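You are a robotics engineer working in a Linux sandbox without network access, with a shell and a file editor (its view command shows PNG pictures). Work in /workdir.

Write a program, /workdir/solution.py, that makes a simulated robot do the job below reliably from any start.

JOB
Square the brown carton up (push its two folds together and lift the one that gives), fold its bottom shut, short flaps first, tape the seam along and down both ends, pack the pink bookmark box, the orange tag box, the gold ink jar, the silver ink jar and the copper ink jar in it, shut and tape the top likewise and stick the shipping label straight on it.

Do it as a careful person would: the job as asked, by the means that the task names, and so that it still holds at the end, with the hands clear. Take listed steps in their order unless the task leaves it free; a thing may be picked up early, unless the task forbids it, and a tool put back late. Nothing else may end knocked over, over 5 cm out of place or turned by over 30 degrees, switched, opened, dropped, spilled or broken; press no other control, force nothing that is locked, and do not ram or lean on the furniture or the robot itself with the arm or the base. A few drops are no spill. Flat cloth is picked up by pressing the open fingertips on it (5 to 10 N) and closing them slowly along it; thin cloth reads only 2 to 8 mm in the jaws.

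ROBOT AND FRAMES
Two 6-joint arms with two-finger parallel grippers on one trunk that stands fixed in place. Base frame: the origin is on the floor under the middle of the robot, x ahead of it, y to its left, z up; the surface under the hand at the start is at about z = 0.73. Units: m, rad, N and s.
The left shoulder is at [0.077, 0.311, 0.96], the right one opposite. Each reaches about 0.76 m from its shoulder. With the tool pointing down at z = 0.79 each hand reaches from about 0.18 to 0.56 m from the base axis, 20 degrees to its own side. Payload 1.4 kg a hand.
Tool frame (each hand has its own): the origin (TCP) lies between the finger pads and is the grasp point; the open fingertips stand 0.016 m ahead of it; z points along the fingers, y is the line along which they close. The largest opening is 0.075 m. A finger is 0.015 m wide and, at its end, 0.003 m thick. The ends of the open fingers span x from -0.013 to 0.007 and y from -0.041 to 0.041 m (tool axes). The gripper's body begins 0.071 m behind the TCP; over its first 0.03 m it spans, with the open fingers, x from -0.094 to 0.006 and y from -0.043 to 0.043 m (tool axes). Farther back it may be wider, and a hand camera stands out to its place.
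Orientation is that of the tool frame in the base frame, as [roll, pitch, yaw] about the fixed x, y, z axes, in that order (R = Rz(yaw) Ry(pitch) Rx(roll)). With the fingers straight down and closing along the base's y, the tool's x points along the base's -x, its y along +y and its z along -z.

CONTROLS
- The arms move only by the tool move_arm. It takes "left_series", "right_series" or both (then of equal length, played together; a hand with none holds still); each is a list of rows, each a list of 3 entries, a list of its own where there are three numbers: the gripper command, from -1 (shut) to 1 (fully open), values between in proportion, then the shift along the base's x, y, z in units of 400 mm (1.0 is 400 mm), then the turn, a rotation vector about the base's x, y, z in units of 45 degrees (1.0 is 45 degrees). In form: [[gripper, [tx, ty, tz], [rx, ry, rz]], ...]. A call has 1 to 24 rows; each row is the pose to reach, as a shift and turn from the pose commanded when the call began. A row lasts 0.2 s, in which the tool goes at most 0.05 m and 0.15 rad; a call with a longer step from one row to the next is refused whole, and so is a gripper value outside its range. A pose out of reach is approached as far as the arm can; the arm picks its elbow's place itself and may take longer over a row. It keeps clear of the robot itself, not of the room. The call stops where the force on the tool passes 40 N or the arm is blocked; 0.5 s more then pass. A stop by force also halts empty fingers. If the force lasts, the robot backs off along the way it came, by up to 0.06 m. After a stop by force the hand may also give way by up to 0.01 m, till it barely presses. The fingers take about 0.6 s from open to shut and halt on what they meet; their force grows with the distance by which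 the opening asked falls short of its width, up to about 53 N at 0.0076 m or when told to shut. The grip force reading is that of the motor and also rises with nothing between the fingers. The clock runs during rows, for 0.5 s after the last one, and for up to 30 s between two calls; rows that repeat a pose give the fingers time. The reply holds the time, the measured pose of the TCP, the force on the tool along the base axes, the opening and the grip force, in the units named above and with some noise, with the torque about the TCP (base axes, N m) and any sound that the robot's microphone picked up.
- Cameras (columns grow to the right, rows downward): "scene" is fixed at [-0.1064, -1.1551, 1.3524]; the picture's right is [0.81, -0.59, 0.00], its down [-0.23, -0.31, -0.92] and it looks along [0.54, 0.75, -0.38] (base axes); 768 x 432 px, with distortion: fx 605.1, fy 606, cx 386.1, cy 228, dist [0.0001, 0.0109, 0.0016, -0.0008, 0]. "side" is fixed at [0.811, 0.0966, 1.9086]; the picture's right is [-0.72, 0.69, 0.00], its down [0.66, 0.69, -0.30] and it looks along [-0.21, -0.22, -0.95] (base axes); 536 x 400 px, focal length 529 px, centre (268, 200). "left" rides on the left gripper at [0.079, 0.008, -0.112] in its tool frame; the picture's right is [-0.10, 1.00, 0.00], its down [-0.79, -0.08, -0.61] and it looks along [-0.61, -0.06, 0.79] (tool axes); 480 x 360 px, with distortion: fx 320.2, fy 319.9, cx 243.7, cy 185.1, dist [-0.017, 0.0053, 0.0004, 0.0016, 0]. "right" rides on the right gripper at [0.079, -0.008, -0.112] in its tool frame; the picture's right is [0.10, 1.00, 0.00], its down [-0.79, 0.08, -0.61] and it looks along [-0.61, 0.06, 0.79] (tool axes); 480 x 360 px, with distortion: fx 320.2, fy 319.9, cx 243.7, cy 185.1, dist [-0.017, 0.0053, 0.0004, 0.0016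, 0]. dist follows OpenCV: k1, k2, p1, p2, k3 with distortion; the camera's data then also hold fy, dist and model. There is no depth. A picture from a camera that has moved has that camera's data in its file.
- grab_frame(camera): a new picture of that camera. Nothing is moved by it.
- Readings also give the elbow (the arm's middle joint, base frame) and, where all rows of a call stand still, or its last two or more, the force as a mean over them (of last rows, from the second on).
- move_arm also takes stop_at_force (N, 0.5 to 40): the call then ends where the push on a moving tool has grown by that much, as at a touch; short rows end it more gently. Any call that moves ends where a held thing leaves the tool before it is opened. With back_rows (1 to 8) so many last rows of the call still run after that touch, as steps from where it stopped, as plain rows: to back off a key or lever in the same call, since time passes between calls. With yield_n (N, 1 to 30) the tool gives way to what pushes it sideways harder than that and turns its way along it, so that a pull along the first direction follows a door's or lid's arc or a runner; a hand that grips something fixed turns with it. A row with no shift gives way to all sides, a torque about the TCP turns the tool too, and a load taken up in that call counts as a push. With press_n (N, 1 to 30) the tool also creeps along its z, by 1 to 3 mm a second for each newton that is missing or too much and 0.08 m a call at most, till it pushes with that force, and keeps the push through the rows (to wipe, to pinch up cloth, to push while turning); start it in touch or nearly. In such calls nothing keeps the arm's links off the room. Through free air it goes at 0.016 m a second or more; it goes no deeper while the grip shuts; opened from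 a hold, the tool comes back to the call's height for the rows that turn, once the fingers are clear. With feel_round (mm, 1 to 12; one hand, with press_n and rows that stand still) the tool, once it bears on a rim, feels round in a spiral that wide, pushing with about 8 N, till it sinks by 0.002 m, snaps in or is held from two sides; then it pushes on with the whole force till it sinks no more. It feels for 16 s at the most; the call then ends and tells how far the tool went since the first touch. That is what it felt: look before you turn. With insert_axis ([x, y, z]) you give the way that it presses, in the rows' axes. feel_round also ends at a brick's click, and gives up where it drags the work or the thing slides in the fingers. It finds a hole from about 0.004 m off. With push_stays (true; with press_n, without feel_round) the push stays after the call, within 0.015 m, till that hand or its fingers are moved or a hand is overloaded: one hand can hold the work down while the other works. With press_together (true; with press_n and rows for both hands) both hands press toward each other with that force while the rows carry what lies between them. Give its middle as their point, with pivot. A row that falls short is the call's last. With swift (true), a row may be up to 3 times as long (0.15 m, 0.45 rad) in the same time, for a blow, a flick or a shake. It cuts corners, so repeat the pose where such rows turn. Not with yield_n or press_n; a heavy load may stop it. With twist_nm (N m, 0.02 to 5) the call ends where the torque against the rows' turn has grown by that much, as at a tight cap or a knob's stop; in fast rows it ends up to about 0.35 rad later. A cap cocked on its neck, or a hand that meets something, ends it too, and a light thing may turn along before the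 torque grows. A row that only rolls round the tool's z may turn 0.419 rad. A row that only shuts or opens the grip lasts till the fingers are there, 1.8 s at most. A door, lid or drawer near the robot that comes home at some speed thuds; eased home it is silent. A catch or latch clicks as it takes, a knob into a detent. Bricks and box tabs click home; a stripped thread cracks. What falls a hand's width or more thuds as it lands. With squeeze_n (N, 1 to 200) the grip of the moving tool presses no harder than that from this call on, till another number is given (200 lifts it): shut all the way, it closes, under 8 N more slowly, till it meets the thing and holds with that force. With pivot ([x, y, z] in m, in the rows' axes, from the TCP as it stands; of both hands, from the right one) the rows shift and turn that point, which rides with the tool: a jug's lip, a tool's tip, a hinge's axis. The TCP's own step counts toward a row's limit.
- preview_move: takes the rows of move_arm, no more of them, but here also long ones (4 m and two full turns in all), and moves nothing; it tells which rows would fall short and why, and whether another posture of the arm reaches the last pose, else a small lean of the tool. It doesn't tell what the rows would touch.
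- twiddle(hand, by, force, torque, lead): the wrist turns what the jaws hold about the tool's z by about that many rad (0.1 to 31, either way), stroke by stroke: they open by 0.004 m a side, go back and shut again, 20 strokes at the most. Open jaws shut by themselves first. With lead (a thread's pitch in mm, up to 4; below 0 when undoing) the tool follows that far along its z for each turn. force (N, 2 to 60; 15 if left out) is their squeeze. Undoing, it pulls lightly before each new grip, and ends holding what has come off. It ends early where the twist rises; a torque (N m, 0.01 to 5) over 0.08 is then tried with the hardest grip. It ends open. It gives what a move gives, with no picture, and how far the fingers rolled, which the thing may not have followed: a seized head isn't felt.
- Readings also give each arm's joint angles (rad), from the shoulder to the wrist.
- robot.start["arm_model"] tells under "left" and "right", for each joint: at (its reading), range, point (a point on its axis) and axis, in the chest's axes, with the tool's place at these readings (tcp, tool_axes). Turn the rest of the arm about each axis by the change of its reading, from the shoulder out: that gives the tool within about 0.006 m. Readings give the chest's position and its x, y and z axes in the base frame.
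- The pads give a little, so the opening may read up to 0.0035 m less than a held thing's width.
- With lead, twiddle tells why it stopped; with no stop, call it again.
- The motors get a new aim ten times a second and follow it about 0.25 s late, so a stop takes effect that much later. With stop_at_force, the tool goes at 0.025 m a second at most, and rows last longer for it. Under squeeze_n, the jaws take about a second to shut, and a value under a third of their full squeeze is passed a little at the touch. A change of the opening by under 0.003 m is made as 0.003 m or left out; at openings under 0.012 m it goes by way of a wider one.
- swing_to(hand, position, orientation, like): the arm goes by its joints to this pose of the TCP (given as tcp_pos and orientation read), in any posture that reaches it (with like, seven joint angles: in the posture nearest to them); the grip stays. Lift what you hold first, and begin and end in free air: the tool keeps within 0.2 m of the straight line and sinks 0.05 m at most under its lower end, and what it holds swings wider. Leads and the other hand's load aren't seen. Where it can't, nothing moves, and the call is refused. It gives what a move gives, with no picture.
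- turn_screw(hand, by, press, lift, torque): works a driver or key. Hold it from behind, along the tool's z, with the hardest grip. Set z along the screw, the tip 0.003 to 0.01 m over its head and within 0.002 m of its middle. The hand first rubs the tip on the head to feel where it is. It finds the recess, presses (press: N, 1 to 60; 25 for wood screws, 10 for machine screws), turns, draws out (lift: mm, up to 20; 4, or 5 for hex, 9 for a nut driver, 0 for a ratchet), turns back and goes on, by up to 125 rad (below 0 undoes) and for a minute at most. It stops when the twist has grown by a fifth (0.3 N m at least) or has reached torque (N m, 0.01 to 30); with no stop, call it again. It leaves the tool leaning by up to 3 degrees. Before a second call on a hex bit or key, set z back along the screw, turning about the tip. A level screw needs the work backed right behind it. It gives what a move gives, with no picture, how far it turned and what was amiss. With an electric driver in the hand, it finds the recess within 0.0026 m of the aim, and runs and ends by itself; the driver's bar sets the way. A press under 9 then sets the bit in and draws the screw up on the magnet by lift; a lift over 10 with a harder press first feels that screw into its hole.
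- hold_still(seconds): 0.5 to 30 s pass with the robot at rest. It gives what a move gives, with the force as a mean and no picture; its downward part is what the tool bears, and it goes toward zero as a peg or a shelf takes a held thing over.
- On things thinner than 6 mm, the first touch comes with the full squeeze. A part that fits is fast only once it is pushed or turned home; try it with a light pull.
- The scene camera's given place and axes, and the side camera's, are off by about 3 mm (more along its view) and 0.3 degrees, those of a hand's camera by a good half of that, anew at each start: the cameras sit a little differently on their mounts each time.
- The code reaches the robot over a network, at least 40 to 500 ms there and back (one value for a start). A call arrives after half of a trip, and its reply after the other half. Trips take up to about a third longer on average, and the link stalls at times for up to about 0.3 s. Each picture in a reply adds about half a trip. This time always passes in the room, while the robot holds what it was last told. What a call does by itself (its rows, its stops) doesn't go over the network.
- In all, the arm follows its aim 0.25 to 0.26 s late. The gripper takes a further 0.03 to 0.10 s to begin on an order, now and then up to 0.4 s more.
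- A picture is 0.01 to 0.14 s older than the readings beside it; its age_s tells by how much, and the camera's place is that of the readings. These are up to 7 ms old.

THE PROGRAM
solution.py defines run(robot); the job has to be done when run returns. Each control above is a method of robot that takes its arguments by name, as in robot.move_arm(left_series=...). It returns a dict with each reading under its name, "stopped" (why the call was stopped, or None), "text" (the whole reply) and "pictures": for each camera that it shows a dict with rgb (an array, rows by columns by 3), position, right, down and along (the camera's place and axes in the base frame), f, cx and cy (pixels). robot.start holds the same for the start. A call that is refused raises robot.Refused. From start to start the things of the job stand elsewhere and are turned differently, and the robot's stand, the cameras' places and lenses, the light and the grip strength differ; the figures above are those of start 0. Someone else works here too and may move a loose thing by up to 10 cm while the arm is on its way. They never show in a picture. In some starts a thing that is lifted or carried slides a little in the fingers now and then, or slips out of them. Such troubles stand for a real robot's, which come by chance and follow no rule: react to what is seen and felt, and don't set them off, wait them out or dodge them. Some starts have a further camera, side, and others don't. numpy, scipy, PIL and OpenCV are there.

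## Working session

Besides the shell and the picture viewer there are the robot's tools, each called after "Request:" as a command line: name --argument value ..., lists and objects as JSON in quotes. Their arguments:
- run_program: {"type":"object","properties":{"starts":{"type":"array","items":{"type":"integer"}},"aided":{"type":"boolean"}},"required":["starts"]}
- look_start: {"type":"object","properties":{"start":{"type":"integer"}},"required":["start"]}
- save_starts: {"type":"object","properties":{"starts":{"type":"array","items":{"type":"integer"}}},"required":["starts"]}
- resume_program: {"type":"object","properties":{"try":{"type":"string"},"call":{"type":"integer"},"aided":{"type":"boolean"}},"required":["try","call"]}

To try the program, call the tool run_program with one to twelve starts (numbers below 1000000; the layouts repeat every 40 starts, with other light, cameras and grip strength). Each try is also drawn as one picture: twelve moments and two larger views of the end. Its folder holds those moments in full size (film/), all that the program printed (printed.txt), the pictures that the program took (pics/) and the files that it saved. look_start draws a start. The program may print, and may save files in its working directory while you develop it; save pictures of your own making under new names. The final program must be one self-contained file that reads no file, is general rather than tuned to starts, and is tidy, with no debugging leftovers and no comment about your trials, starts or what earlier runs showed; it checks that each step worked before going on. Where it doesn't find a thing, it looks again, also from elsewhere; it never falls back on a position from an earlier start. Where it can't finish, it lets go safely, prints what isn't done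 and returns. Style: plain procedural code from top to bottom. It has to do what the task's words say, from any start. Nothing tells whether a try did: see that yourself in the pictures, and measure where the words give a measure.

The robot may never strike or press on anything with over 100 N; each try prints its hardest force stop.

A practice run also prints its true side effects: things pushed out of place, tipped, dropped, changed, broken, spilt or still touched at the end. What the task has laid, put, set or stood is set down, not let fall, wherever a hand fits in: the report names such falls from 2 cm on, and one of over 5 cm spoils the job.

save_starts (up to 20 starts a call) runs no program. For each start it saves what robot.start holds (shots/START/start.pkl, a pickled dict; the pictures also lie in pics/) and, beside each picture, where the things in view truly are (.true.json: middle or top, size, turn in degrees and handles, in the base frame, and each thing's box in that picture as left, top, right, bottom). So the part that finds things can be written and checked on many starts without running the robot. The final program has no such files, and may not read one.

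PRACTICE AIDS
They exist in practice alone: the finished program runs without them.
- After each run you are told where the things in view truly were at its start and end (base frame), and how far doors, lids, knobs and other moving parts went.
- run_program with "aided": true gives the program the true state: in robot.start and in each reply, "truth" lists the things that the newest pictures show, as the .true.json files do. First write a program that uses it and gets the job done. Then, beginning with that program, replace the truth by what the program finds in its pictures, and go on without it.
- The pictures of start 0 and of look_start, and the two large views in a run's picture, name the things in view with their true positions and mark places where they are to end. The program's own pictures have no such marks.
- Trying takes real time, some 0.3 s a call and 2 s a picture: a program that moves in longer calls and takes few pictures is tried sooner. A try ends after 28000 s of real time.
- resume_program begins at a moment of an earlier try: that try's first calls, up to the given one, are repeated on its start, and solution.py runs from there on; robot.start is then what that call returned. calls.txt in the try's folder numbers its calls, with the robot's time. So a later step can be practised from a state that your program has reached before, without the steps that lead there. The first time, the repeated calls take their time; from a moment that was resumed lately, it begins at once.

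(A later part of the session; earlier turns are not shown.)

```bash
cd /workdir && cat src/dbg.py src/carton.py exp/common.py exp/full.py src/main.py src/label.py
```

```text
import pickle
REC = open('rec.pkl', 'wb')
LOG = open('log.txt', 'w')
np.set_printoptions(precision=4, suppress=True, linewidth=200, legacy='1.25')


def log(*a):
    print(*a, file=LOG, flush=True)


def slim(r):
    return {k: v for k, v in r.items() if k != 'pictures'}


def dump(*a):
    pickle.dump(a, REC)
    REC.flush()


def mine():
    return {k: v for k, v in S.items() if k not in ('robot', 'last', 'axes', 'n', 'cache', 'seen', 'fresh')}


def trace(r, plan):
    S['n'] = S.get('n', 0) + 1
    S['fresh'] = {}
    dump('move', S['n'], slim(r), mine(), list(plan))
    for h in plan:
        g, G = goal(h)
        log('  #%d %s' % (S['n'], h[0]), (tip(h) * 1000).round(0), 'e', ((tip(h) - g - G @ S['point'][h]) * 1000).round(0), 'F', np.round(r[h + '_wrist_force']), 'w%.1f/%.0f' % (1000 * r[h + '_gripper_width'], r[h + '_finger_force']), (r['stopped'] or '')[:70])
    for line in r['text'].split('\n'):
        if not line.startswith(('t:', 'stop', 'left_', 'right_', 'chest', 'left joints', 'right joints')) and line:
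            log('     !', line)


def truth():
    t = S['last'].get('truth') or []
    t = t['things'] if isinstance(t, dict) else t
    return {x['name']: x for x in t}


def wait(t):
    S['n'] = S.get('n', 0) + 1
    S['last'] = S['robot'].hold_still(seconds=t)


def mark(name):
    wait(0.5)
    dump('move', S['n'], slim(S['last']), mine(), [])
    log('MARK', name, S['n'])


def resume(robot, run, n):
    begin(robot)
    f = open('/workdir/runs/%s/rec.pkl' % run, 'rb')
    while True:
        try:
            r = pickle.load(f)
        except EOFError:
            break
        if r[0] == 'move' and r[1] <= n:
            S.update(r[3])
    S['n'] = n
    log('resumed', run, n, robot.start.get('t'))



def grab(name):
    S['n'] = S.get('n', 0) + 1
    r = S['robot'].grab_frame(camera=name)
    S['last'] = {**S['last'], **slim(r)}
    S.setdefault('seen', {}).update(truth()); S.setdefault('fresh', {}).update(truth())
    dump('snap', S['n'], name, r['pictures'][name], slim(S['last']), r.get('truth'), {h: np.copy(S['fault'][h]) for h in HANDS}, mine())
    return r['pictures'][name]


# ---------------------------------------------------------------- the carton's model

LONG, WIDE, TALL, CARD, FLAP = 0.22, 0.15, 0.101, 0.0035, 0.0763


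def carton(middle, axes, opened, flaps):
    """Axes: along the long walls, across them, bottom to top. Flaps: four at the bottom, four at the top, in degrees inward."""
    return {'middle': np.asarray(middle, float), 'axes': axes, 'opened': float(opened), 'flaps': np.asarray(flaps, float)}


def folds(c):
    """The middles of the four folds; wall k runs from fold k to the next, and walls 0 and 2 are the long ones."""
    u, v, _ = c['axes'].T
    half = WIDE / 2 * (np.sin(np.radians(c['opened'])) * v - np.cos(np.radians(c['opened'])) * u)
    return c['middle'] + np.array([-LONG / 2 * u - half, LONG / 2 * u - half, LONG / 2 * u + half, -LONG / 2 * u + half])


def hinge(c, k):
    """Middle of the hinge of flap k, with the directions along it, out of the wall and out of the carton's end."""
    a, b = folds(c)[[k % 4, (k + 1) % 4]]
    along, end = unit(b - a), c['axes'][:, 2] * (1 if k > 3 else -1)
    out = cross(along, c['axes'][:, 2])
    return (a + b) / 2 + out * CARD / 2 + end * (0.047 if k % 2 else 0.051), along, out, end


def flap_frame(c, k, angle=None):
    """The hinge of flap k, the direction from it to the flap's edge and the flap's outer normal."""
    at, _, out, end = hinge(c, k)
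    a = np.radians(c['flaps'][k] if angle is None else angle)
    return at, np.cos(a) * end - np.sin(a) * out, np.cos(a) * out + np.sin(a) * end


def plates(c):
    """The four walls and the eight flaps as boxes."""
    walls, flaps = [], []
    for k in range(8):
        at, along, out, end = hinge(c, k)
        _, reach, normal = flap_frame(c, k)
        half = (WIDE if k % 2 else LONG) / 2
        flaps.append(box(at + reach * FLAP / 2, np.stack([along, reach, normal], 1), [half - 0.003, FLAP / 2, CARD / 2]))
        if k < 4:
            walls.append(box(at - end * ((at - c['middle']) @ end), np.stack([along, end, out], 1), [half, TALL / 2, CARD / 2]))
    return walls + flaps


def moved(c, turn=np.eye(3), about=None, by=0):
    about = c['middle'] if about is None else about
    return dict(c, middle=about + turn @ (c['middle'] - about) + by, axes=turn @ c['axes'])


def reopened(c, opened):
    """The lying carton opened to another angle, the wall on the table staying where it is."""
    s = dict(c, opened=float(opened))
    return moved(s, by=folds(c)[0] - folds(s)[0])


def corners(boxes):
    signs = np.array([[x, y, z] for x in (-1, 1) for y in (-1, 1) for z in (-1, 1)])
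    return np.vstack([middle + (signs * half) @ axes.T for middle, axes, half in boxes])


def on_table(c):
    return moved(c, by=(TABLE - corners(plates(c))[:, 2].min()) * EZ)


def bench():
    """The carton's working place, on the table and clear of the tray, and the turn of its long walls that suits both arms there."""
    place = vec(max(np.clip(S['edge'] + 0.16, 0.43, 0.445), S['edge'] + 0.065), min(-0.2, corners(S['things']['tray'])[:, 1].min() - 0.155), 0)
    return place, bearing(place - shoulder('right')) - 62


def note_carton(c):
    S['carton'], S['things']['carton'] = c, plates(c)


SIDES = ('front', 'left', 'back', 'right')
NAMES = {'pink': 'pink bookmark box', 'orange': 'orange tag box', 'gold': 'gold ink jar', 'silver': 'silver ink jar', 'copper': 'copper ink jar'}

def yawed(deg):
    return rot(EZ, deg)

def truth_carton(t):
    """the carton in its own labelling, from the truth"""
    c = S.get('own') or carton([0, 0, 0], np.eye(3), 2, np.zeros(8))
    c = carton([0, 0, 0], np.eye(3), c['opened'], c['flaps'].copy())
    for n, s, o in (('back', -1, 180), ('left', 1, 0), ('right', 1, 0)):
        if 'brown carton %s wall' % n in t: c['opened'] = o + s * t['brown carton %s wall' % n]['now']
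    names = ['brown carton %s wall' % s for s in SIDES] + ['brown carton %s %s flap' % (s, e) for e in ('bottom', 'top') for s in SIDES]
    names[0] = 'brown carton'
    for k in range(8):
        if names[4 + k] in t: c['flaps'][k] = t[names[4 + k]]['now']
    P, Q = [], []
    for i, (n, b) in enumerate(zip(names, plates(c))):
        if n in t:
            P.append(b[0]); Q.append(t[n]['centre'])
            if i > 3: P.append(hinge(c, i - 4)[0]); Q.append(t[n]['pivot'])
    if len(P) < 4: return None
    P, Q = np.array(P), np.array(Q)
    R = Rotation.align_vectors(Q - Q.mean(0), P - P.mean(0))[0].as_matrix()
    c.update(axes=R, middle=Q.mean(0) - R @ P.mean(0))
    S['own'] = c
    return c

def true_x(name, t=None):
    t = S.get('seen', {}) if t is None else t
    if name == 'flat':
        c = truth_carton(t)
        return None if c is None else vec(*c['middle'][:2], bearing(c['axes'][:, 0]))
    full = {'gun': 'red tape gun', 'label': 'shipping label', **NAMES}.get(name)
    if full in t:
        x = t[full]; p = vec(*x['centre'])
        if name == 'gun': p = p + yawed(x['yaw']) @ vec(.039, .005, 0)
        return vec(p[0], p[1], x['yaw'] + (90 if name == 'label' else 0))

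def error(name, x):
    t = true_x(name)
    return '' if t is None else 'ERR %.0f %.0f %.0f' % (*(1000 * (x - t)[:2]), 0 if name in JARS else wrap(x[2] - t[2], 360 if name in ('gun', 'flat') else 180))

def judge(c, found, i, views):
    t = truth_carton(S.get('fresh', {}))
    text = ''
    if t is not None:
        flip = np.diag(c['axes'].T @ t['axes']).round()
        text = 'ERR %s rot %s open %.0f flaps %s' % ((1000 * (c['middle'] - t['middle'])).round(0), np.degrees(rotvec(c['axes'] @ t['axes'].T)).round(0), c['opened'] - t['opened'], t['flaps'].round(0))
    log('  see #%d' % S.get('n', 0), i, [v['name'][:2] for v in views], 'found %.2f' % found, (1000 * c['middle']).round(0), 'yaw %.0f open %.0f' % (bearing(c['axes'][:, 0]), c['opened']), c['flaps'].round(0), text)
    return c


TRIES = 6


def run(robot):
    begin(robot)
    work(STEPS)


# ---------------------------------------------------------------- the job

def let_go():
    """Puts back what the hands hold, frees them from the carton and parks them."""
    for hand in HANDS[::-1]:
        S['point'][hand] = TIP
        name, at = S['taken'].get(hand, (None, None))
        if name is None or width(hand) < 0.01:
            let_off(hand)
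            name = None
            grip(hand, min(width(hand) + 0.015, 0.075) if width(hand) > 0.001 else 0, squeeze_n=200)
        try:
            if 'carton' in S and np.linalg.norm((tip(hand) - S['carton']['middle'])[:2]) < 0.2:
                if not name:
                    withdraw(hand, 0.015 * EZ - 0.05 * goal(hand)[1][:, 2])
                withdraw(hand, max(corners(plates(S['carton']))[:, 2].max() + 0.03 - tip(hand)[2], 0.01) * EZ)
            else:
                withdraw(hand, 0.03 * EZ)
        except Trouble:
            push(**{hand: 0 * EZ})
        if name:
            travel(hand, shifted(at, 0.04 * EZ))
            go(hand, at, step=0.008)
            grip(hand, min(width(hand) + 0.02, 0.075))
            let_off(hand)
            note(name, S['at'][name])
            withdraw(hand, 0.05 * EZ)
    for hand in HANDS:
        park(hand)


def put_gun_back():
    shift_gun(S['home'])
    for hand in HANDS:
        park(hand)


STEPS = ([('finding the things', survey, ()), ('squaring the carton up', square_up, ()), ('standing it on its top', stand, (0,)),
          ('shutting and taping the bottom', seal, (0,)), ('turning the carton over', stand, (1,))]
         + [('packing the ' + TITLES[name], pack, (name,)) for name in SIZES]
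         + [('shutting and taping the top', seal, (1,)), ('taking the label', take_label, ()), ('laying the label on', lay_label, ()),
            ('pressing the label on', press_label, ()), ('putting the tape gun back', put_gun_back, ())])


def attempt(what, step, arguments):
    """Tries a step several times, letting go after each failure. Tells whether it was done."""
    for S['attempt'] in range(TRIES):
        try:
            log('STEP', what, S.get('n'), S['last'].get('t'))
            step(*arguments)
            mark(what)
            return True
        except (Trouble, S['robot'].Refused) as trouble:
            print('While %s: %s.' % (what, trouble))
            log('TROUBLE', S.get('n'), trouble)
        for _ in range(3):
            try:
                let_go()
                break
            except (Trouble, S['robot'].Refused) as trouble:
                print('While letting go: %s.' % trouble)
        if S['taken']:
            break
    return False


def work(steps):
    for i, step in enumerate(steps):
        if not attempt(*step):
            print('Not done: %s.' % '; '.join(what for what, _, _ in steps[i:]))
            return
    print('The carton is packed, taped and labelled.')


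# ---------------------------------------------------------------- the label

LABEL, BITE = vec(0.1, 0.076, 0), 0.015


def label_hold(place, axes, hold, tilt, by=(0, 0, 0)):
    """The tool's pose on the near end of a label that lies at a place."""
    return tip_at(place + axes @ (vec(BITE - LABEL[0] / 2, 0, 0) + by), axes @ rot(EY, tilt) @ hold)


def label_berth():
    middle, along = seam(S['carton'], 1)
    across = cross(EZ, along)
    return middle + 0.028 * across, np.stack([along, across, EZ], 1)


def label_in(view, place, axes):
    """The share of the label's rim that a view shows near a place, and its place and axes. It holds more blue than anything round it."""
    best = -1, None
    blue = cv2.morphologyEx(np.log(np.maximum(view['look'] @ vec(1, -1 / 9, -1 / 3), 1)), cv2.MORPH_CLOSE, np.ones((7, 7)))
    grid, rims = np.moveaxis(np.mgrid[-130:131, -130:131, 0:1][..., 0], 0, 2) * 0.001, np.zeros((2, 101, 77))
    rims[0, 0], rims[0, -1], rims[1, :, 0], rims[1, :, -1] = 1, -1, 1, -1
    for turn in np.arange(-30, 31):
        A = axes @ rot(EZ, turn)
        uv = pixels(view, place + grid @ A.T)[0]
        rises = np.tanh(np.array(np.gradient(sample(blue, uv))) / 0.03) * sample(view['free'], uv)
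        share = sum(cv2.filter2D(rise, -1, rim, borderType=cv2.BORDER_CONSTANT) for rise, rim in zip(rises, rims)) / np.abs(rims).sum()
        best = max(best, (share.max(), (place + A @ grid.reshape(-1, 3)[share.argmax()], A)), key=lambda fit: fit[0])
    return best


def label_held():
    """The label is too thin for the fingers' opening to tell, but they squeeze it harder than they do each other."""
    return width('left') < 0.002 and S['last']['left_finger_force'] > S['empty'] + 5


def take_label():
    """The left hand draws the label off its feeder, with a hold in which it can also lay it on the carton."""
    park('right')
    seek('label', [look_down(S['at']['label'], hand='left')])
    fed, berth = placed(S['at']['label'], TABLE + 0.075), label_berth()
    holds = [rot(EZ, yaw) @ frame(EX, side * EY) for yaw in range(-40, 41, 10) for side in (-1, 1)]
    ways = [(abs(hold[1, 2]), [label_hold(*fed, hold, 12, by) + (hold,) for by in ((-0.05, 0, 0), (-0.004, 0, 0), (-0.06, 0, 0.015), (-0.11, 0, 0.07))]
             + [label_hold(*berth, hold, tilt, (0, 0, up)) + (hold,) for tilt, up in ((12, 0.06), (25, 0.008))]) for hold in holds]
    way, cost = easiest('left', ways, obstacles('label') + S['things']['label'][:1], 0.01)
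    hold = S['bite'] = way[0][2]
    log('label', 'cost %.1f' % cost, hold[:, 2], hold[:, 0])
    open_to('left', 0.02)
    travel('left', way[0][:2])
    grip('left', 0, rows=4, squeeze_n=200)
    S['empty'] = S['last']['left_finger_force']
    open_to('left', 0.042)
    for by in (-0.03, 0, 0), (0, 0, 0):
        go('left', label_hold(*fed, hold, 12, by), step=0.01)
        settle('left')
    grip('left', 0, rows=4)
    must(label_held(), 'the fingers missed the label')
    go('left', *[label_hold(*fed, hold, 12, by) for by in ((-0.02, 0, 0.004), (-0.06, 0, 0.015))], step=0.006)
    go('left', label_hold(*fed, hold, 12, (-0.11, 0, 0.07)), step=0.012)
    must(label_held(), 'the label slipped from the fingers')


def lay_label():
    """The left hand lays the label on the carton, and lets go of it once the right one holds it down."""
    must(label_held(), 'the label is not in the fingers')
    S['held']['left'] = np.array([[x, 0, z, 0.02] for x in (-0.02, 0.02) for z in (0.04, 0.085)])
    view_carton(hand='right')
    berth, hold = label_berth(), S['bite']
    travel('left', label_hold(*berth, hold, 12, (0, 0, 0.08)))
    settle('left')
    hanging = berth[0] + 0.06 * EZ, berth[1] @ rot(EY, 18)
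    open_to('right', 0.075)
    aim_camera('right', hanging[0], -EZ, 0.3)
    share, (_, axes) = label_in(picture('right'), *hanging)
    askew = bearing(axes[:, 0] @ hanging[1])
    log('  hanging', 'share %.2f askew %.0f' % (share, askew))
    if share > 0.55:
        hold = rot(EZ, -askew) @ hold
    mark('over')
    for tilt, by in ((12, (0.004, 0, 0.045)), (12, (0.003, 0, 0.025)), (18, (0.001, 0, 0.012)), (25, (0, 0, 0.004))):
        go('left', label_hold(*berth, hold, tilt, by), step=0.006)
    let_off('left')
    settle('left', tries=1)
    bear('right', [berth[0] + 0.02 * berth[1][:, 0]], 6, [S['want']['left']])
    open_to('left', 0.012)
    go('left', label_hold(*berth, hold, 25, (0, 0, 0.009)), rest=3)
    go('left', label_hold(*berth, hold, 25, (-0.05, 0, 0.01)), step=0.005)
    go('left', label_hold(*berth, hold, 25, (-0.07, 0, 0.04)))
    park('left')
    lift_off('right')


def find_label():
    """The place and axes of the label on the carton."""
    open_to('right', 0.075)
    for distance, toward in (0.3, -EZ), (0.36, heading(60) - 2 * EZ):
        aim_camera('right', label_berth()[0], toward, distance)
        share, found = label_in(picture('right'), *label_berth())
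        log('  label', 'share %.2f' % share, error('label', vec(*found[0][:2], bearing(found[1][:, 0]))))
        if share > 0.5:
            return found
    raise Trouble('the label is not on the carton')


def press_label():
    """Presses the label on all over with the right fingertips, from its middle outward."""
    place, axes = find_label()
    spots = [place + axes @ (0.38 * LABEL * vec(a, b, 0)) for a, b in ((0, 0), (-1, 0), (-1, 1), (0, 1), (1, 1), (1, 0), (1, -1), (0, -1), (-1, -1))]
    spots = [at for at in spots if gaps(at - 0.003 * EZ, plates(S['carton'])) < 0.003]
    S['grip']['right'] = -1
    cost = np.max([pose_costs('right', *touching(at + rise * EZ, tool_axes(), -EZ), obstacles('carton'), None, 0, plates(S['carton']))
                   for at in spots for rise in (0, 0.02)], 0) + 3 * (1 + tool_axes()[:, 2, 2]) ** 2
    R = tool_axes()[cost.argmin()]
    log('rub', 'cost %.1f' % cost.min())
    travel('right', touching(place + 0.03 * EZ, R, -EZ))
    for at in spots:
        above = touching(at + 0.018 * EZ, R, -EZ)
        go('right', above, shifted(above, -0.015 * EZ), touching(at, R, -EZ) + (-6 * EZ,), step=0.012, rest=2)
        go('right', above + (0 * EZ,), step=0.012, rest=0)
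    lift_off('right')
    view_carton(hand='right')
    askew = wrap(bearing(find_label()[1][:, 0]) - bearing(S['carton']['axes'][:, 0]), 180)
    if abs(askew) > 10:
        print('Not done: the label is stuck on %.0f degrees askew.' % abs(askew))
```

```bash
cd /workdir && cat src/flaps.py src/turn.py
```

```text
# ---------------------------------------------------------------- folding the flaps

def bent(c, flaps, angle):
    angles = c['flaps'].copy()
    angles[list(flaps)] = angle
    return dict(c, flaps=angles)


def squared(c, k):
    """The carton once it is square, the wall of flap k having kept its middle."""
    s = dict(c, opened=90.0)
    return moved(s, by=hinge(c, k)[0] - hinge(s, k)[0])


def tuck_way(hand, c, k, steps, sweep):
    """The easiest way to take flap k between the fingers and fold it through steps of flap angle, hand angle and opening.
    Gives the poses, the first two of which lead to the flap, and the point of the outer finger that bears on it."""
    s, other = squared(c, k), S['want'][OTHER[hand]]
    at, reach, normal = flap_frame(s, k, 0)
    axis, along = cross(normal, reach), hinge(s, k)[1]
    spots = [0.054 * reach + along * side for side in np.linspace(-1, 1, 9) * (0.052 if k % 2 else 0.08)]
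    p0, R0 = [np.concatenate(part) for part in zip(*[pinches(spot, normal, 0)['poses'] for spot in spots])]
    keep = R0[..., 2] @ reach < -0.3
    p0, R0 = p0[keep], R0[keep]
    corner = np.where(R0[..., 0] @ reach < 0, 0.007, -0.004)[:, None] * EX + 0.016 * EZ
    ahead = (R0 @ corner[..., None])[..., 0]
    now = rot(EZ, bearing(hinge(c, k)[1]) - bearing(along)) @ rot(axis, c['flaps'][k])
    way = [(at + (p0 - ahead + back * (0.04 * reach - 0.015 * R0[..., 2])) @ now.T, now @ R0) for back in (1, 0)]
    costs = [pose_costs(hand, p, R, obstacles('carton') + plates(c), other, 0.04) for p, R in way]
    for flap, angle, opening in steps:
        p = at + (p0 + CARD / 2 * normal) @ rot(axis, flap).T - (ahead + opening / 2 * normal) @ rot(axis, angle).T
        way.append((p, rot(axis, angle) @ R0))
        rest = [b for i, b in enumerate(plates(s)) if i != 4 + k]
        costs.append(pose_costs(hand, *way[-1], obstacles('carton'), other, opening, soft=rest))
    costs.append(pose_costs(hand, *way[-1], obstacles('carton') + sweep, None, opening))
    i = (np.max(costs, 0) + 0.1 * np.sum(costs, 0)).argmin()
    log('tuck', k, 'cost %.1f' % np.array(costs)[:, i].max(), np.array(costs)[:, i].round(0))
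    return [(p[i], R[i]) for p, R in way], corner[i], np.sign(R0[i][:, 1] @ normal) * EY


def take_flap(hand, near, start):
    open_to(hand, 0.04)
    travel(hand, near)
    settle(hand, tries=1)
    go(hand, start, step=0.01)
    must(grip(hand, 0, rows=4, squeeze_n=40) > 0.001, 'the fingers missed the flap')


def splay(k):
    """Bends a long flap that leans inward out again, as it is in the way of the short ones."""
    c = S['carton']
    near, start, *way = tuck_way('left', c, k, [(a, a, CARD) for a in np.r_[np.linspace(c['flaps'][k], -22, 4), -3]], [])[0]
    take_flap('left', near, start)
    go('left', *way[:-1], turn=0.08, rest=4)
    go('left', way[-1], turn=0.08)
    grip('left', 0.04)
    withdraw('left', 0.05 * EZ)
    note_carton(bent(c, [k], 0))
    view_carton([k])


def tuck(hand, k, last, sweep=()):
    """Bends a flap in between the fingers, then opens them and pushes it on to its last angle with the outer one."""
    c, most = S['carton'], 68 if k in (0, 2) else 57
    held = [(a, a, CARD) for a in np.linspace(c['flaps'][k], most, 5)]
    openings = (0.012, 0.022, 0.036, 0.05) if k % 2 else (0.012, 0.019, 0.027, 0.035)
    pushed = [(a, a - back, opening) for a, back, opening in zip(np.linspace(most, 84 if k % 2 else 77, 5)[1:], (8, 22, 38, 55), openings)]
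    pushed += [((85 + last) / 2, 20, 0.05), (last, 15, 0.05)] if k % 2 else [(last, 12, 0.035)]
    (near, start, *way), corner, outer = tuck_way(hand, c, k, held + pushed, list(sweep))
    take_flap(hand, near, start)
    must(go(hand, way[0] + (-(3 if k % 2 else 5.5) * EZ,), *way[1:5], turn=0.08), 'the flap does not fold')
    note_carton(bent(c, [k], max(c['flaps'][k], 30)))
    for (angle, _, opening), pose in zip(pushed, way[5:]):
        open_to(hand, opening)
        S['point'][hand] = corner + opening / 2 * outer
        # A short flap that is still steep is only pressed down, as the empty carton would slide away from a push.
        steep = k % 2 and angle < 85
        go(hand, shifted(pose, -0.004 * steep * EZ) + (-(4 if k % 2 else 6) / np.sin(np.radians(angle)) * EZ,), step=0.01, turn=0.08, rest=0)
        settle(hand, tol=0.004, tries=0 if steep else 2)
    must(np.linalg.norm(tip(hand) - pose[0] - pose[1] @ S['point'][hand]) < 0.018, 'the flap does not fold')
    note_carton(bent(squared(c, k), [k], last))
    return way[-2]


def leave_flap(hand, k, above):
    S['trim'][hand] *= 0
    out = hinge(S['carton'], k)[2]
    go(hand, shifted(above, 0.004 * EZ) + (0 * EZ,), shifted(above, 0.03 * EZ + 0.005 * out), step=0.008)
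    S['point'][hand] = TIP
    withdraw(hand, (hinge(S['carton'], k)[0][2] + 0.1 - tip(hand)[2]) * EZ + 0.01 * out)
    note_carton(bent(S['carton'], [k], 0.55 * S['carton']['flaps'][k] - 5))


def crease(k):
    """Pushes a short flap into the carton and pinches it against its wall, so that it stays down."""
    c = S['carton']
    at, along, out, end = hinge(c, k)
    p, R = [np.concatenate(part) for part in zip(*[pinches(at + along * side, out, 0)['poses'] for side in np.arange(-0.045, 0.046, 0.015)])]
    p, R = p[R[..., 2] @ end < -0.7] - 0.016 * R[R[..., 2] @ end < -0.7][..., 2], R[R[..., 2] @ end < -0.7]
    steps = [(0.07, 0.008, 0.075), (0.025, 0.008, 0.075), (0, 0.016, 0.075), (-0.032, 0.02, 0.075), (-0.032, 0.012, 0.045), (-0.032, 0.004, 0.02), (-0.032, 0.003, 0.006)]
    boxes = obstacles('carton') + [b for i, b in enumerate(plates(c)) if i not in (4 + k, k % 4)]
    costs = [pose_costs('right', p + height * end - inward * out, R, boxes, None, opening) for height, inward, opening in steps]
    i = (np.max(costs, 0) + 0.1 * np.sum(costs, 0)).argmin()
    log('crease', k, 'cost %.1f' % np.array(costs)[:, i].max(), np.array(costs)[:, i].round(0))
    way = [(p[i] + height * end - inward * out, R[i]) for height, inward, _ in steps]
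    open_to('right', 0.075)
    travel('right', way[0])
    settle('right', tries=1)
    S['point']['right'] = vec(0.001, -0.038 * np.sign(R[i][:, 1] @ out), 0.016)
    go('right', way[1], way[2] + (-3 * EZ,), way[3] + (-4 * EZ,), step=0.01)
    for j in (4, 5, 6):
        open_to('right', steps[j][2])
        go('right', way[j] + (-2 * EZ,), step=0.005, rest=2)
    for j in (5, 4, 3):
        open_to('right', steps[j][2])
        go('right', way[j], step=0.005)
    go('right', way[2] + (0 * EZ,), way[1], step=0.006)
    go('right', way[0])
    S['point']['right'] = TIP
    note_carton(bent(c, [k], 88))


def seam(c, end):
    """The middle of the shut end's outer face and the direction along it, away from the left arm."""
    u = c['axes'][:, 0]
    return (hinge(c, 4 * end)[0] + hinge(c, 4 * end + 2)[0]) / 2 + CARD / 2 * EZ, u * np.sign(u @ (c['middle'] - shoulder('left')))


def press_pose(end, height, back=0.075):
    """The left hand over the near end of the seam, a finger on either side of it."""
    middle, along = seam(S['carton'], end)
    return tip_at(middle - back * along + height * EZ, frame(along - EZ, -EZ), FACE)


def press_flaps(end):
    """The left hand's open fingers, one on each long flap, press both shut and stay there."""
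    across, bias = cross(EZ, seam(S['carton'], end)[1]), np.zeros(3)
    open_to('left', 0.075)
    travel('left', shifted(press_pose(end, 0.075), -0.006 * across))
    settle('left', tries=2)
    S['point']['left'] = FACE
    for height, aside, opening, force in ((0.048, -0.006, 0.075, 0), (0.03, 0.005, 0.075, 1.5), (0.018, 0.01, 0.068, 3.5), (0.008, 0.008, 0.058, 5.5),
                                          (0, 0.004, 0.05, 8), (0, 0.004, 0.05, 13)):
        open_to('left', opening)
        p, R = shifted(press_pose(end, height), aside * across)
        press('left', (p + bias, R), force)
        miss = p + R @ FACE - tip('left')
        bias = np.clip(bias + 0.6 * miss, -0.015, 0.015) * vec(1, 1, 0)
        log('   press', height, (-1000 * miss @ shaft(S['carton'])[0]).round(0))
    must(np.linalg.norm(miss) < 0.028 and miss[2] > -0.008, 'the long flaps do not go down')
    note_carton(bent(S['carton'], range(4 * end, 4 * end + 4), 90))


def bear(hand, spots, force, others, sweep=()):
    """Presses down on the easiest of some spots of the carton, clear of the other arm at these joint angles."""
    p, R = [np.concatenate(part) for part in zip(*[touching(spot, tool_axes(), -EZ) for spot in spots])]
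    boxes = obstacles('carton') + list(sweep)
    cost = np.max([pose_costs(hand, p, R, boxes, q, 0, plates(S['carton'])) for q in others], 0) + 3 * (1 + R[:, 2, 2]) ** 2
    cost += pose_costs(hand, p + 0.04 * EZ, R, boxes) + (give(hand, p, R, force * EZ) / 0.05) ** 2
    hold = p[cost.argmin()], R[cost.argmin()]
    log('bear', hand, 'cost %.1f' % cost.min())
    S['point'][hand], S['grip'][hand] = TIP, -1
    travel(hand, shifted(hold, 0.035 * EZ))
    settle(hand, tries=1)
    go(hand, shifted(hold, 0.004 * EZ), step=0.01, rest=0)
    press(hand, hold, force)
    return hold


def lift_off(hand, by=0.03 * EZ):
    go(hand, shifted(goal(hand), by) + (0 * EZ,), step=0.01)
    S['point'][hand] = TIP


def sweep_of(k):
    return [plates(bent(S['carton'], [k], a))[4 + k] for a in (0, 20, 35, 50, 65, 80)]


def hold_short_flap(k, sweep):
    """The right hand folds a short flap and keeps it down, clear of a long flap's sweep. Gives the pose by which it can leave."""
    c = S['carton']
    if c['flaps'][k] > 58:
        at, reach, _ = flap_frame(c, k, 92)
        return bear('right', [at + 0.05 * reach + side * hinge(c, k)[1] for side in (-0.045, -0.03, 0.03, 0.045)], 3, [S['want']['left']], sweep)
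    above = tuck('right', k, 98, sweep)
    S['trim']['right'] *= 0
    stay('right')
    return above


def clear_way(*long_flaps):
    for k in long_flaps[::-1]:
        if S['carton']['flaps'][k] > 4.5:
            splay(k)


def fold_flaps(end):
    """The near short flap is creased so that it stays down; the right hand holds the far one, then the first long one, while the left folds on."""
    c = S['carton']
    along = seam(c, end)[1]
    across = cross(EZ, along)
    near, far = sorted((4 * end + 1, 4 * end + 3), key=lambda k: hinge(c, k)[0] @ along)
    second, first = sorted((4 * end, 4 * end + 2), key=lambda k: hinge(c, k)[0] @ across)
    if c['flaps'][[first, second]].max() < 25 or c['flaps'][[near, far]].min() < 25:
        clear_way(first, second)
        if c['flaps'][near] < 45:
            leave_flap('right', near, tuck('right', near, 120))
            see_carton()
        if S['carton']['flaps'][near] < 84:
            crease(near)
            stand(end, 1.4)
            clear_way(first, second)
        mark('creased')
        above = hold_short_flap(far, sweep_of(first))
        must(see_carton() < 0.035, 'the carton was dragged along')
    if S['carton']['flaps'][first] < 38:
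        above_first = tuck('left', first, 86)
        if S['push']['right'].any():
            leave_flap('right', far, above)
        note_carton(bent(S['carton'], [near, far], 90))
        see_carton()
        middle, along = seam(S['carton'], end)
        bear('right', [middle + s * along + (0.031 if end else 0.036) * cross(EZ, along) for s in (0.03, 0.055, 0.08)], 10,
             [S['want']['left'], joints('left', *press_pose(end, 0.075))], sweep_of(second))
        leave_flap('left', first, above_first)
        note_carton(bent(S['carton'], [first], 90))
        see_carton()
        mark('first')
    if S['carton']['flaps'][second] < 38:
        leave_flap('left', second, tuck('left', second, 86))
        see_carton()
    press_flaps(end)
    if S['push']['right'].any():
        lift_off('right')
    see_carton([first, second, far])
    must(S['carton']['flaps'][[first, second, far]].min() > 45, 'a flap is still up')
    note_carton(bent(S['carton'], [first, second, far], 90))


# ---------------------------------------------------------------- turning the carton over

def lay_down():
    """Clasps the standing carton between the two hands' fingertips and lifts it, so that it swings onto its far wall."""
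    c, (place, yaw) = S['carton'], bench()
    place, yaw, along = place - 0.03 * EY, yaw - 6, seam(c, 0)[1]
    spot = c['axes'].T @ (0.042 * cross(along, EZ) - 0.022 * EZ)
    turn = wrap(yaw - bearing(along), 180)
    start, end = c['middle'] + c['axes'] @ spot, place + rot(EZ, turn) @ rot(along, -90) @ c['axes'] @ spot
    states = []
    for tipped, share, lift in ((0, 0, 0), (25, 0, 0), (50, 0, 0.006), (105, 0.5, 0.03), (105, 1, 0.03), (90, 1, 0)):
        s = on_table(moved(c, rot(EZ, turn * share) @ rot(along, -tipped)))
        states.append((moved(s, by=(start + (end - start) * share - s['middle'] - s['axes'] @ spot) * vec(1, 1, 0) + lift * EZ), rot(EZ, turn * share) @ along))
    ways, sides = {}, {'left': 1, 'right': -1}
    for hand, side in sides.items():
        S['grip'][hand] = -1
        stages = [touches(s['middle'] + s['axes'] @ spot - side * (LONG / 2 + CARD) * line, side * line, boxes=obstacles('carton'), soft=plates(s), force=6 * line)
                  for s, line in states]
        for i in (0, -1):
            stages[i]['off'] = -0.03 * side * states[i][1]
        ways[hand], cost = plan(hand, stages)
        log('clasp', hand, 'cost %.1f' % cost)
        must(ways[hand], 'the %s hand cannot clasp the carton' % hand)

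    def at(i, gap=0.0, force=0):
        return {h: [shifted(ways[h][i], -gap * side * states[i][1]) + (force * side * states[i][1],)] for h, side in sides.items()}

    for hand, way in at(0, 0.025).items():
        travel(hand, way[0][:2])
    settle(*HANDS, tries=1)
    must(see_carton() < 0.012, 'the carton was moved')
    S['maybe'] = [states[i][0] for i in (0, 3, 5)]
    move(**at(0, 0.002), step=0.01, rest=0)
    for i in range(len(states)):
        move(**at(i, 0, 9), step=0.01, turn=0.08, rest=8 if i == 2 else 1)
    move(**at(-1))
    move(**at(-1, 0.03), step=0.015)
    note_carton(states[-1][0])
    must(max(map(lag, HANDS)) < 0.025, 'a hand is caught on the carton')


def swinging(c, axis, angle, place, yaw):
    """States of a carton that is lifted, tipped about a level axis, turned by yaw and set down at a place."""
    def state(share, lift):
        s = on_table(moved(c, rot(EZ, yaw * share ** 1.5) @ rot(axis, angle * min(1, 1.15 * share))))
        return moved(s, by=(place - c['middle']) * vec(1, 1, 0) * share + lift * EZ)

    count = int(max(abs(angle), abs(yaw)) / 20) + 2
    return [c] + [state(i / count, 0 if S['packed'] else 0.018) for i in range(count + 1)] + [state(1, 0)]


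def flap_holds(hand, states, flaps):
    """The easiest way to take the carton through its states by one of these flaps: cost and tool poses, the first and last off the flap.
    The flap's hinge gives enough for the hand to lean a little as the carton comes upright."""
    best, c, boxes = (np.inf, None), states[0], obstacles('carton')
    for k in flaps:
        at, reach, normal = flap_frame(c, k)
        spots = [at + reach * (FLAP - 0.018) + hinge(c, k)[1] * side for side in (-0.025, 0, 0.025)]
        p, R = [np.concatenate(part) for part in zip(*[pinches(spot, normal, 0)['poses'] for spot in spots])]
        off = p + 0.05 * reach - 0.02 * R[..., 2]
        cost = sum(pose_costs(hand, at, R, boxes + plates(c), None, 0.035) for at in (p, off)) + 100 * (R[..., 2] @ reach > -0.3)
        p, off, R, cost = p[cost < 20], off[cost < 20], R[cost < 20], cost[cost < 20]
        for lean in (0, 6, 12) if len(cost) else ():
            way = [(s['middle'] + (at - c['middle']) @ c['axes'] @ s['axes'].T,
                    rot(cross(s['middle'] - shoulder(hand), EZ), lean * (abs(s['axes'][2, 2]) - abs(c['axes'][2, 2]))) @ s['axes'] @ c['axes'].T @ R)
                   for s, at in [(c, off)] + [(s, p) for s in states] + [(states[-1], off)]]
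            total = cost + (lean / 4) ** 2 + np.max([pose_costs(hand, p, R, boxes) for p, R in way], 0)
            i = total.argmin()
            best = min(best, (total[i], [(p[i], R[i]) for p, R in way]), key=lambda b: b[0])
    return best


def take_round(choices, flaps):
    """Takes the carton by a flap through the easiest of several (extra cost, list of states). Tells whether any was within reach."""
    (cost, way), extra, states = min(((flap_holds('right', states, flaps), extra, states) for extra, states in choices), key=lambda b: b[0][0] + b[1])
    log('round', 'cost %.1f' % cost, [i for i, s in enumerate(choices) if s[1] is states])
    if cost > 60:
        return False
    open_to('right', 0.035)
    travel('right', way[0])
    settle('right', tries=1)
    go('right', way[1], step=0.008)
    must(grip('right', 0, rows=4, squeeze_n=50 if S['packed'] else 15) > 0.001, 'the fingers missed the flap')
    S['maybe'] = states[::3]
    must(go('right', *way[2:-2], step=0.02, turn=0.1) and width('right') > 0.001, 'the carton slipped from the fingers')
    go('right', shifted(way[-2], -0.003 * EZ), step=0.006)
    grip('right', 0.035, squeeze_n=200)
    go('right', way[-1], step=0.02)
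    note_carton(states[-1])
    return True


def stand(end, leeway=1.0):
    """Brings the carton to stand at its working place with this end up."""
    (place, yaw), flaps, shifts = bench(), range(4 * end, 4 * end + 4), 0
    for k in range(7):
        view_carton()
        c = S['carton']
        out, turn = hinge(c, 4 * end)[3], wrap(yaw - bearing(c['axes'][:, 0]), 180)
        if out[2] < -0.5:
            lay_down()
        elif out[2] < 0.5 and c['opened'] < 76:
            square_up()
        elif out[2] < 0.5:
            choices = [(0, swinging(c, cross(out, EZ), 90, place, spin)) for spin in range(-153, -80, 10)]
            choices.append((12 + 8 * k, swinging(c, EX, 0, place - 0.03 * EY, wrap(yaw - 97 - bearing(out)))))
            must(take_round(choices, flaps), 'no flap of the carton is within reach')
        elif max(abs(turn) / 5, np.linalg.norm((c['middle'] - place)[:2]) / 0.015) < leeway + 0.15 * max(k - 2, 0):
            return
        else:
            shifts += 1
            if shifts % 3 == 0 or not take_round([(0, swinging(c, EX, 0, place, turn))], [j for j in flaps if c['flaps'][j] < 25]):
                slide(vec(*place[:2], bearing(c['axes'][:, 0]) + turn), [(0, (LONG / 2 + CARD) * EX, 0), (3, (WIDE / 2 + CARD) * EY, 0)], c['middle'][2] + 0.015, 6.5)
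    raise Trouble('the carton does not come to stand where it should')
```

```bash
cd /workdir && cat src/things.py
```

```text
# ---------------------------------------------------------------- how the things look

TITLES = {'flat': 'flat carton', 'tray': 'tray', 'gun': 'tape gun', 'label': 'shipping label', 'pink': 'pink bookmark box', 'orange': 'orange tag box',
          'gold': 'gold ink jar', 'silver': 'silver ink jar', 'copper': 'copper ink jar'}
# For each thing the step and the turns with which it is sought, and the share of its outline that must be found.
SEARCH = {'flat': (0.012, np.arange(0, 180, 8), 0.55), 'tray': (0.012, np.arange(0, 180, 8), 0.3), 'gun': (0.01, np.arange(0, 360, 8), 0.4),
          'label': (0.01, np.arange(-60, 61, 10), 0.45), 'pink': (0.008, np.arange(0, 180, 8), 0.45), 'orange': (0.008, np.arange(0, 180, 10), 0.45)}


def part(at, middle, half, colour, form=CUBE):
    return box(at[0] + at[1] @ middle, at[1], half), colour, form


def placed(x, z):
    return vec(x[0], x[1], z), rot(EZ, x[2])


def flat_carton(x):
    u = heading(x[2])
    return carton(vec(x[0], x[1], TABLE + 0.0061), np.stack([u, EZ, cross(u, EZ)], 1), 2, np.zeros(8))


def carton_parts(c):
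    return [(plate, 'tan', CUBE) for plate in plates(c)]


def flat_parts(x, colour='card'):
    """The upper face of the flat carton."""
    every, thin = plates(flat_carton(x)), 0.0015
    return [(box(every[k][0] + thin * EZ - trim * every[k][1][:, 1], every[k][1], every[k][2] - vec(0, trim, thin)), colour, CUBE)
            for k, trim in ((1, 0), (2, 0), (5, 0.0004), (6, 0.0009), (9, 0.0004), (10, 0.0009))]


def thing_parts(name, x):
    """The parts by which a loose thing is known, at a place and turn x."""
    at = placed(x, TABLE)
    if name == 'flat':
        return flat_parts(x)
    if name == 'gun':
        return [part(at, vec(-0.0023, 0.006, 0.03), (0.0536, 0.0536, 0.024), 'tape', DRUM), part(at, vec(-0.0023, 0.006, 0.054), (0.0355, 0.0355, 0.001), 'red', DRUM),
                part(at, vec(-0.1257, -0.0225, 0.0295), (0.0635, 0.01, 0.015), 'red')]
    if name == 'label':
        return [part(at, vec(0, 0, 0.0745), (0.051, 0.0387, 0.0002), 'white'), part(at, vec(0.036, 0, 0.037), (0.0535, 0.0586, 0.0366), 'grey')]
    if name == 'tray':
        return [part(at, vec(0, 0, 0.005), (0.125, 0.1, 0.005), 'green')]
    return [part(at, vec(0, 0, 0.003 + SIZES[name][2] / 2), SIZES[name] / 2, name)]


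def known(*but):
    """The boxes of the things that may hide others."""
    return [b for name, boxes in S['things'].items() if name not in but + ('tray', 'beyond') for b in boxes]


def slops(views):
    return [(0.0015, 0.005) if view['name'] in HANDS else (0.002, 0.003) for view in views]


def doubt(information, yaw, lever):
    """How far a fitted thing may be off, from what is known of its place and, at this index, its turn."""
    spread = np.sqrt(np.diag(np.linalg.inv(information)))
    return max(spread[0], spread[1], lever * np.radians(spread[yaw]))


def worth(view, points):
    """How well a view shows these points: its pixels to a metre there, less where it is aslant or they are hidden."""
    sight = points.mean(0) - view['pose'][0]
    return in_sight(view, points, []).mean() * view['K'][0, 0] * sight[2] ** 2 / np.linalg.norm(sight) ** 3


def close_up(view, points):
    return view['name'] in HANDS and worth(view, points) > 250 and view['pose'][1][2, 2] < -0.15


def find_jar(name, views, middle, extent):
    """The likeliest lid within an extent of a middle, and how sure that is.
    In a glare all metals look alike, so the metal counts for less where no other jar is in question or more views are of no help."""
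    others, best = known(name), (vec(*middle[:2], 0), 0)
    lenient = all(jar in S['things'] for jar in JARS if jar != name) or extent[0] < 0.05 or len(views) > 9
    for view in views:
        for at, share, metal in lids(view):
            if np.all(np.abs(at[:2] - middle[:2]) < extent) and gaps(at - 0.03 * EZ, others) > 0.012 and in_sight(view, at[None], others)[0]:
                sureness = share / 0.66 * (1 if metal == name else 0.82 if lenient else 0.6)
                best = max(best, (vec(*ranged(view, at)[:2], 0), sureness if close_up(view, at[None]) else sureness / 1.6), key=lambda fit: fit[1])
    log('  jar', name, best[0], 'sure %.2f' % best[1], error(name, best[0]))
    return best


def fit_thing(name, x, views):
    """Fits a thing near x in the two views that show that place best. Gives its place and turn, and how sure that is: from 1 on it can be grasped by it."""
    if name in JARS:
        return find_jar(name, views, x, (0.02, 0.02))
    points = corners([p[0] for p in thing_parts(name, x)])
    points = (points + points.mean(0)) / 2
    views = sorted(views, key=lambda view: worth(view, points))[::-1][:2]
    views = [view for view in views if worth(view, points) >= 0.5 * worth(views[0], points)]
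    step, _, need = SEARCH[name]
    x, found, _, information = refine(lambda x: thing_parts(name, x), x, vec(0.02, 0.02, 10), views, known(name), slops(views), (1.2 * step, 0.006, 0.004, 0.003))
    off = doubt(information, 2, 0.18 if name == 'gun' else 0.1)
    log('  fit', name, x, 'found %.2f doubt %.1f' % (found, 1000 * off), [(v['name'], int(worth(v, points))) for v in views], error(name, x))
    return x, found / need if off < 0.004 and close_up(views[0], points) else min(found / need, 0.99) * min(1, 0.004 / off)


def locate(name, views, middle, extent):
    if name in JARS:
        return find_jar(name, views, middle, extent)
    step, yaws, _ = SEARCH[name]
    peaks = search(lambda x: thing_parts(name, x)[:None if name == 'gun' else 1], views, [] if name == 'tray' else known(name), middle, extent, step, yaws, 3)
    fits = [fit_thing(name, x, views) for x in peaks]
    return max(zip(fits, (1.25, 1.05, 1)), key=lambda f: f[0][1] * f[1])[0]


def note(name, x, rise=0.0):
    """Keeps a thing's place and turn, and the room that it takes."""
    S['at'][name] = x
    if name == 'gun':
        p, G = lying_gun(x)
        S['things'][name] = [box(p, G, [0.05, 0.05, 0.027]), box(p + G @ vec(0.085, -0.04, 0), G, [0.032, 0.024, 0.027]),
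                             box(p + G @ vec(-0.125, -0.025, 0), G, [0.065, 0.011, 0.015])]
    elif name == 'label':
        S['things'][name] = [part(placed(x, TABLE), middle, half, None)[0] for middle, half in
                             ((vec(0.033, 0, 0.0375), (0.059, 0.06, 0.0375)), (vec(-0.04, 0, 0.0745), (0.015, 0.042, 0.004)))]
    elif name == 'tray':
        S['things'][name] = [thing_parts(name, x)[0][0]]
    else:
        foot = TABLE + rise + (0.004 if gaps(vec(x[0], x[1], TABLE), S['things']['tray']) <= 0 else 0)
        S['things'][name] = [box(*placed(x, foot + SIZES[name][2] / 2), SIZES[name] / 2)]


def look_down(target, lean=0.0, hand=None):
    """A view from above a place, by the camera of the nearer hand."""
    hand = hand or ('left' if target[1] > -0.08 else 'right')
    if np.linalg.norm((tip(OTHER[hand]) - target)[:2]) < 0.25:
        park(OTHER[hand])
    S['grip'][hand] = -1
    aim_camera(hand, vec(target[0], target[1], TABLE + 0.02), lean * EY - EZ, 0.34)
    return picture(hand)


def seek(name, views):
    """Finds a loose thing on the table, first near where it last was. Till the views show it well, more are taken:
    from above its likeliest place, and all over the table."""
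    S['things'].pop(name, None)
    last = S['at'].get(name)
    spots = sorted([vec(x, y, 0) for x in (0.38, 0.58) for y in (-0.55, -0.2, 0.15)], key=lambda p: 0 if last is None else np.linalg.norm((p - last)[:2]))
    for k in range(0 if last is None else -3, 11):
        x, sureness = locate(name, views, last, (0.13, 0.13)) if k < 0 else locate(name, views, vec(0.5, -0.18), (0.32, 0.62))
        if sureness >= 1:
            return note(name, x)
        x = last if k == -3 else x
        target = spots[k // 2] if k > 0 and k % 2 else corners([p[0] for p in thing_parts(name, x)]).mean(0)
        views.append(look_down(target, 0.25 * (0, 1, -1)[(k if k < 0 else k // 2) % 3]))
    raise Trouble('the %s is not to be found' % TITLES[name])


def recheck(name, hand):
    """Looks at a thing again from the hand that hovers over it. Gives the rigid motion by which it is off, or None if that is more than a little."""
    old, views, at, opening = S['at'][name], [picture(hand)], goal(hand), S['grip'][hand]
    x, sureness = fit_thing(name, old, views)
    if sureness < 1.2:
        x, sureness = max((x, sureness), locate(name, views, old, (0.12, 0.12)), key=lambda f: f[1])
    if sureness >= 1:
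        note(name, x)
    else:
        seek(name, views + [picture(camera) for camera in S['fixed']])
        park(OTHER[hand])
    x = S['at'][name]
    turn = rot(EZ, 0 if name in JARS else wrap(x[2] - old[2], 180 if name in SIZES else 360))
    if np.linalg.norm((x - old)[:2]) > 0.015 or turn[0, 0] < 0.99:
        return None
    if sureness < 1:
        S['grip'][hand] = opening
        travel(hand, at)
        settle(hand)
    return vec(x[0], x[1], 0) - turn @ vec(old[0], old[1], 0), turn


def level(c):
    """The carton resting on the table, with the axis that is most nearly upright quite so."""
    up = c['axes'][:, np.abs(c['axes'][2]).argmax()]
    return on_table(moved(c, from_rotvec(cross(up, EZ) * np.sign(up[2]))))


def altered(c, x):
    """The carton shifted, turned, sheared and with its flaps bent by the numbers x."""
    return dict(moved(c, from_rotvec(np.radians(x[3:6])), by=x[:3]), opened=c['opened'] + x[6], flaps=c['flaps'] + x[7:])


def flap_angle(c, k, views):
    """The angle at which the views show the edges of flap k best."""
    angles, others = np.arange(-20 if c['flaps'][k] < 25 else 28, 125, 4), known('carton')
    scores = -np.minimum(((angles - c['flaps'][k]) / 30) ** 2, 3)
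    for i, angle in enumerate(angles):
        for view in views:
            line = contour(view, carton_parts(bent(c, [k], angle)), others, 0.007)
            if len(line['points']) > 3:
                miss, sure, pixel = edges(view, line, 0.003)
                scores[i] += (np.minimum(sure, 0.5) * np.exp(-0.5 * (miss / (pixel + 0.001)) ** 2) - 0.2).sum()
    return angles[scores.argmax()]


def fit_carton(c, views, wide=False):
    """The carton as the views show it near where it is thought to be, and the share of its outline that they show there."""
    c = level(c)
    if wide:
        x = search(lambda x: carton_parts(moved(c, rot(EZ, x[2]))), views, [], c['middle'], (0.13, 0.13), 0.012, np.arange(-42, 43, 7))[0]
        c = moved(c, rot(EZ, x[2]), by=vec(*(x[:2] - c['middle'][:2]), 0))
    spread = np.r_[0.015, 0.015, 0.001, 0.3, 0.3, 5, 0.3 if c['flaps'].max() > 80 else 4, np.where(c['flaps'] > 80, 0.01, 3)]
    slop = [(0.0015, 0.005) if view['name'] in HANDS else (0.0008, 0.0008) for view in views]
    x, found, _, information = refine(lambda x: carton_parts(altered(c, x)), np.zeros(15), spread, views, known('carton'), slop, (0.018, 0.012, 0.007, 0.004, 0.003), blur=1)
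    return level(altered(c, x)), found * min(1, 0.005 / doubt(information, 5, 0.09))


def carton_in_sight(hand):
    """The share of the carton's corners that a free hand's camera has before it."""
    place, axes = within(pose(hand), camera_mount(hand))
    x, y, z = ((corners(plates(S['carton'])) - place) @ axes).T
    return 0 if S['push'][hand].any() or len(S['held'][hand]) else np.mean((z > 0.06) & (np.abs(x) < 0.7 * z) & (y > -0.52 * z) & (y < 0.3 * z))


def guesses(c, effort):
    """What may have become of the carton, if it is not as it was thought to be."""
    sheared = [reopened(c, angle) for angle in range(15, 125, 18)] if c['axes'][2, 1] > 0.9 and c['flaps'].max() < 25 else []
    return [c] + S['maybe'] + sheared + [moved(c, rot(EZ, turn)) for turn in (-85, 85) if effort]


def see_carton(loose=(), free=None, more=()):
    """Looks where the carton is, and at what angles its loose flaps stand. Gives how far it is from where it was thought to be.
    Where the views leave a doubt it looks again with every camera, and then from elsewhere with a free hand."""
    before, hand = S['carton'], max(HANDS, key=carton_in_sight)
    names = ['scene'] + [hand] * int(carton_in_sight(hand) > 0.25)
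    views = [picture(name) for name in names] + list(more)
    for effort in range(4 if free else 2):
        c, found = fit_flat(views) if before['opened'] < 5 else fit_carton(before, views)
        if found < 0.72:
            fits = [(c, found + 0.03)] + [fit_carton(guess, views, True) for guess in guesses(before, effort) if guess['opened'] >= 5]
            if before['opened'] >= 5 and before['axes'][2, 1] > 0.9 and before['flaps'].max() < 25:
                fits.append(fit_flat(views))
            c, found = max(fits, key=lambda fit: fit[1] + 0.1 * (fit[0]['opened'] < 5))
        for k in loose:
            c = bent(c, [k], flap_angle(c, k, views))
        if len(loose):
            c, found = fit_carton(c, views)
        c = judge(c, found, effort, views)
        if found > 0.62 - 0.04 * effort:
            note_carton(c)
            S['maybe'] = []
            return np.linalg.norm(folds(c) - folds(before), axis=1).max()
        if effort == 0:
            views += [picture(name) for name in S['fixed'] if name not in names]
        elif free:
            aim_camera(free, c['middle'], unit(c['middle'] - shoulder(free)) * (effort - 1) - EZ, 0.42)
            views.append(picture(free))
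    raise Trouble('the carton is not as it should be')


def face_carton(hand, rise):
    S['grip'][hand] = -1
    aim_camera(hand, S['carton']['middle'] + rise * EZ, heading(-75) - 0.75 * EZ if hand == 'left' else heading(50) - 2 * EZ, 0.44 if hand == 'left' else 0.36)


def view_carton(loose=(), hand='left'):
    """Looks at the carton with the scene camera and that of a hand; at loose flaps, from above as well."""
    above = []
    if len(loose):
        face_carton('right', 0.06)
        above = [picture('right')]
        park('right')
    face_carton(hand, 0.05 * len(above))
    see_carton(loose, 'right', above)
    park(hand)
```

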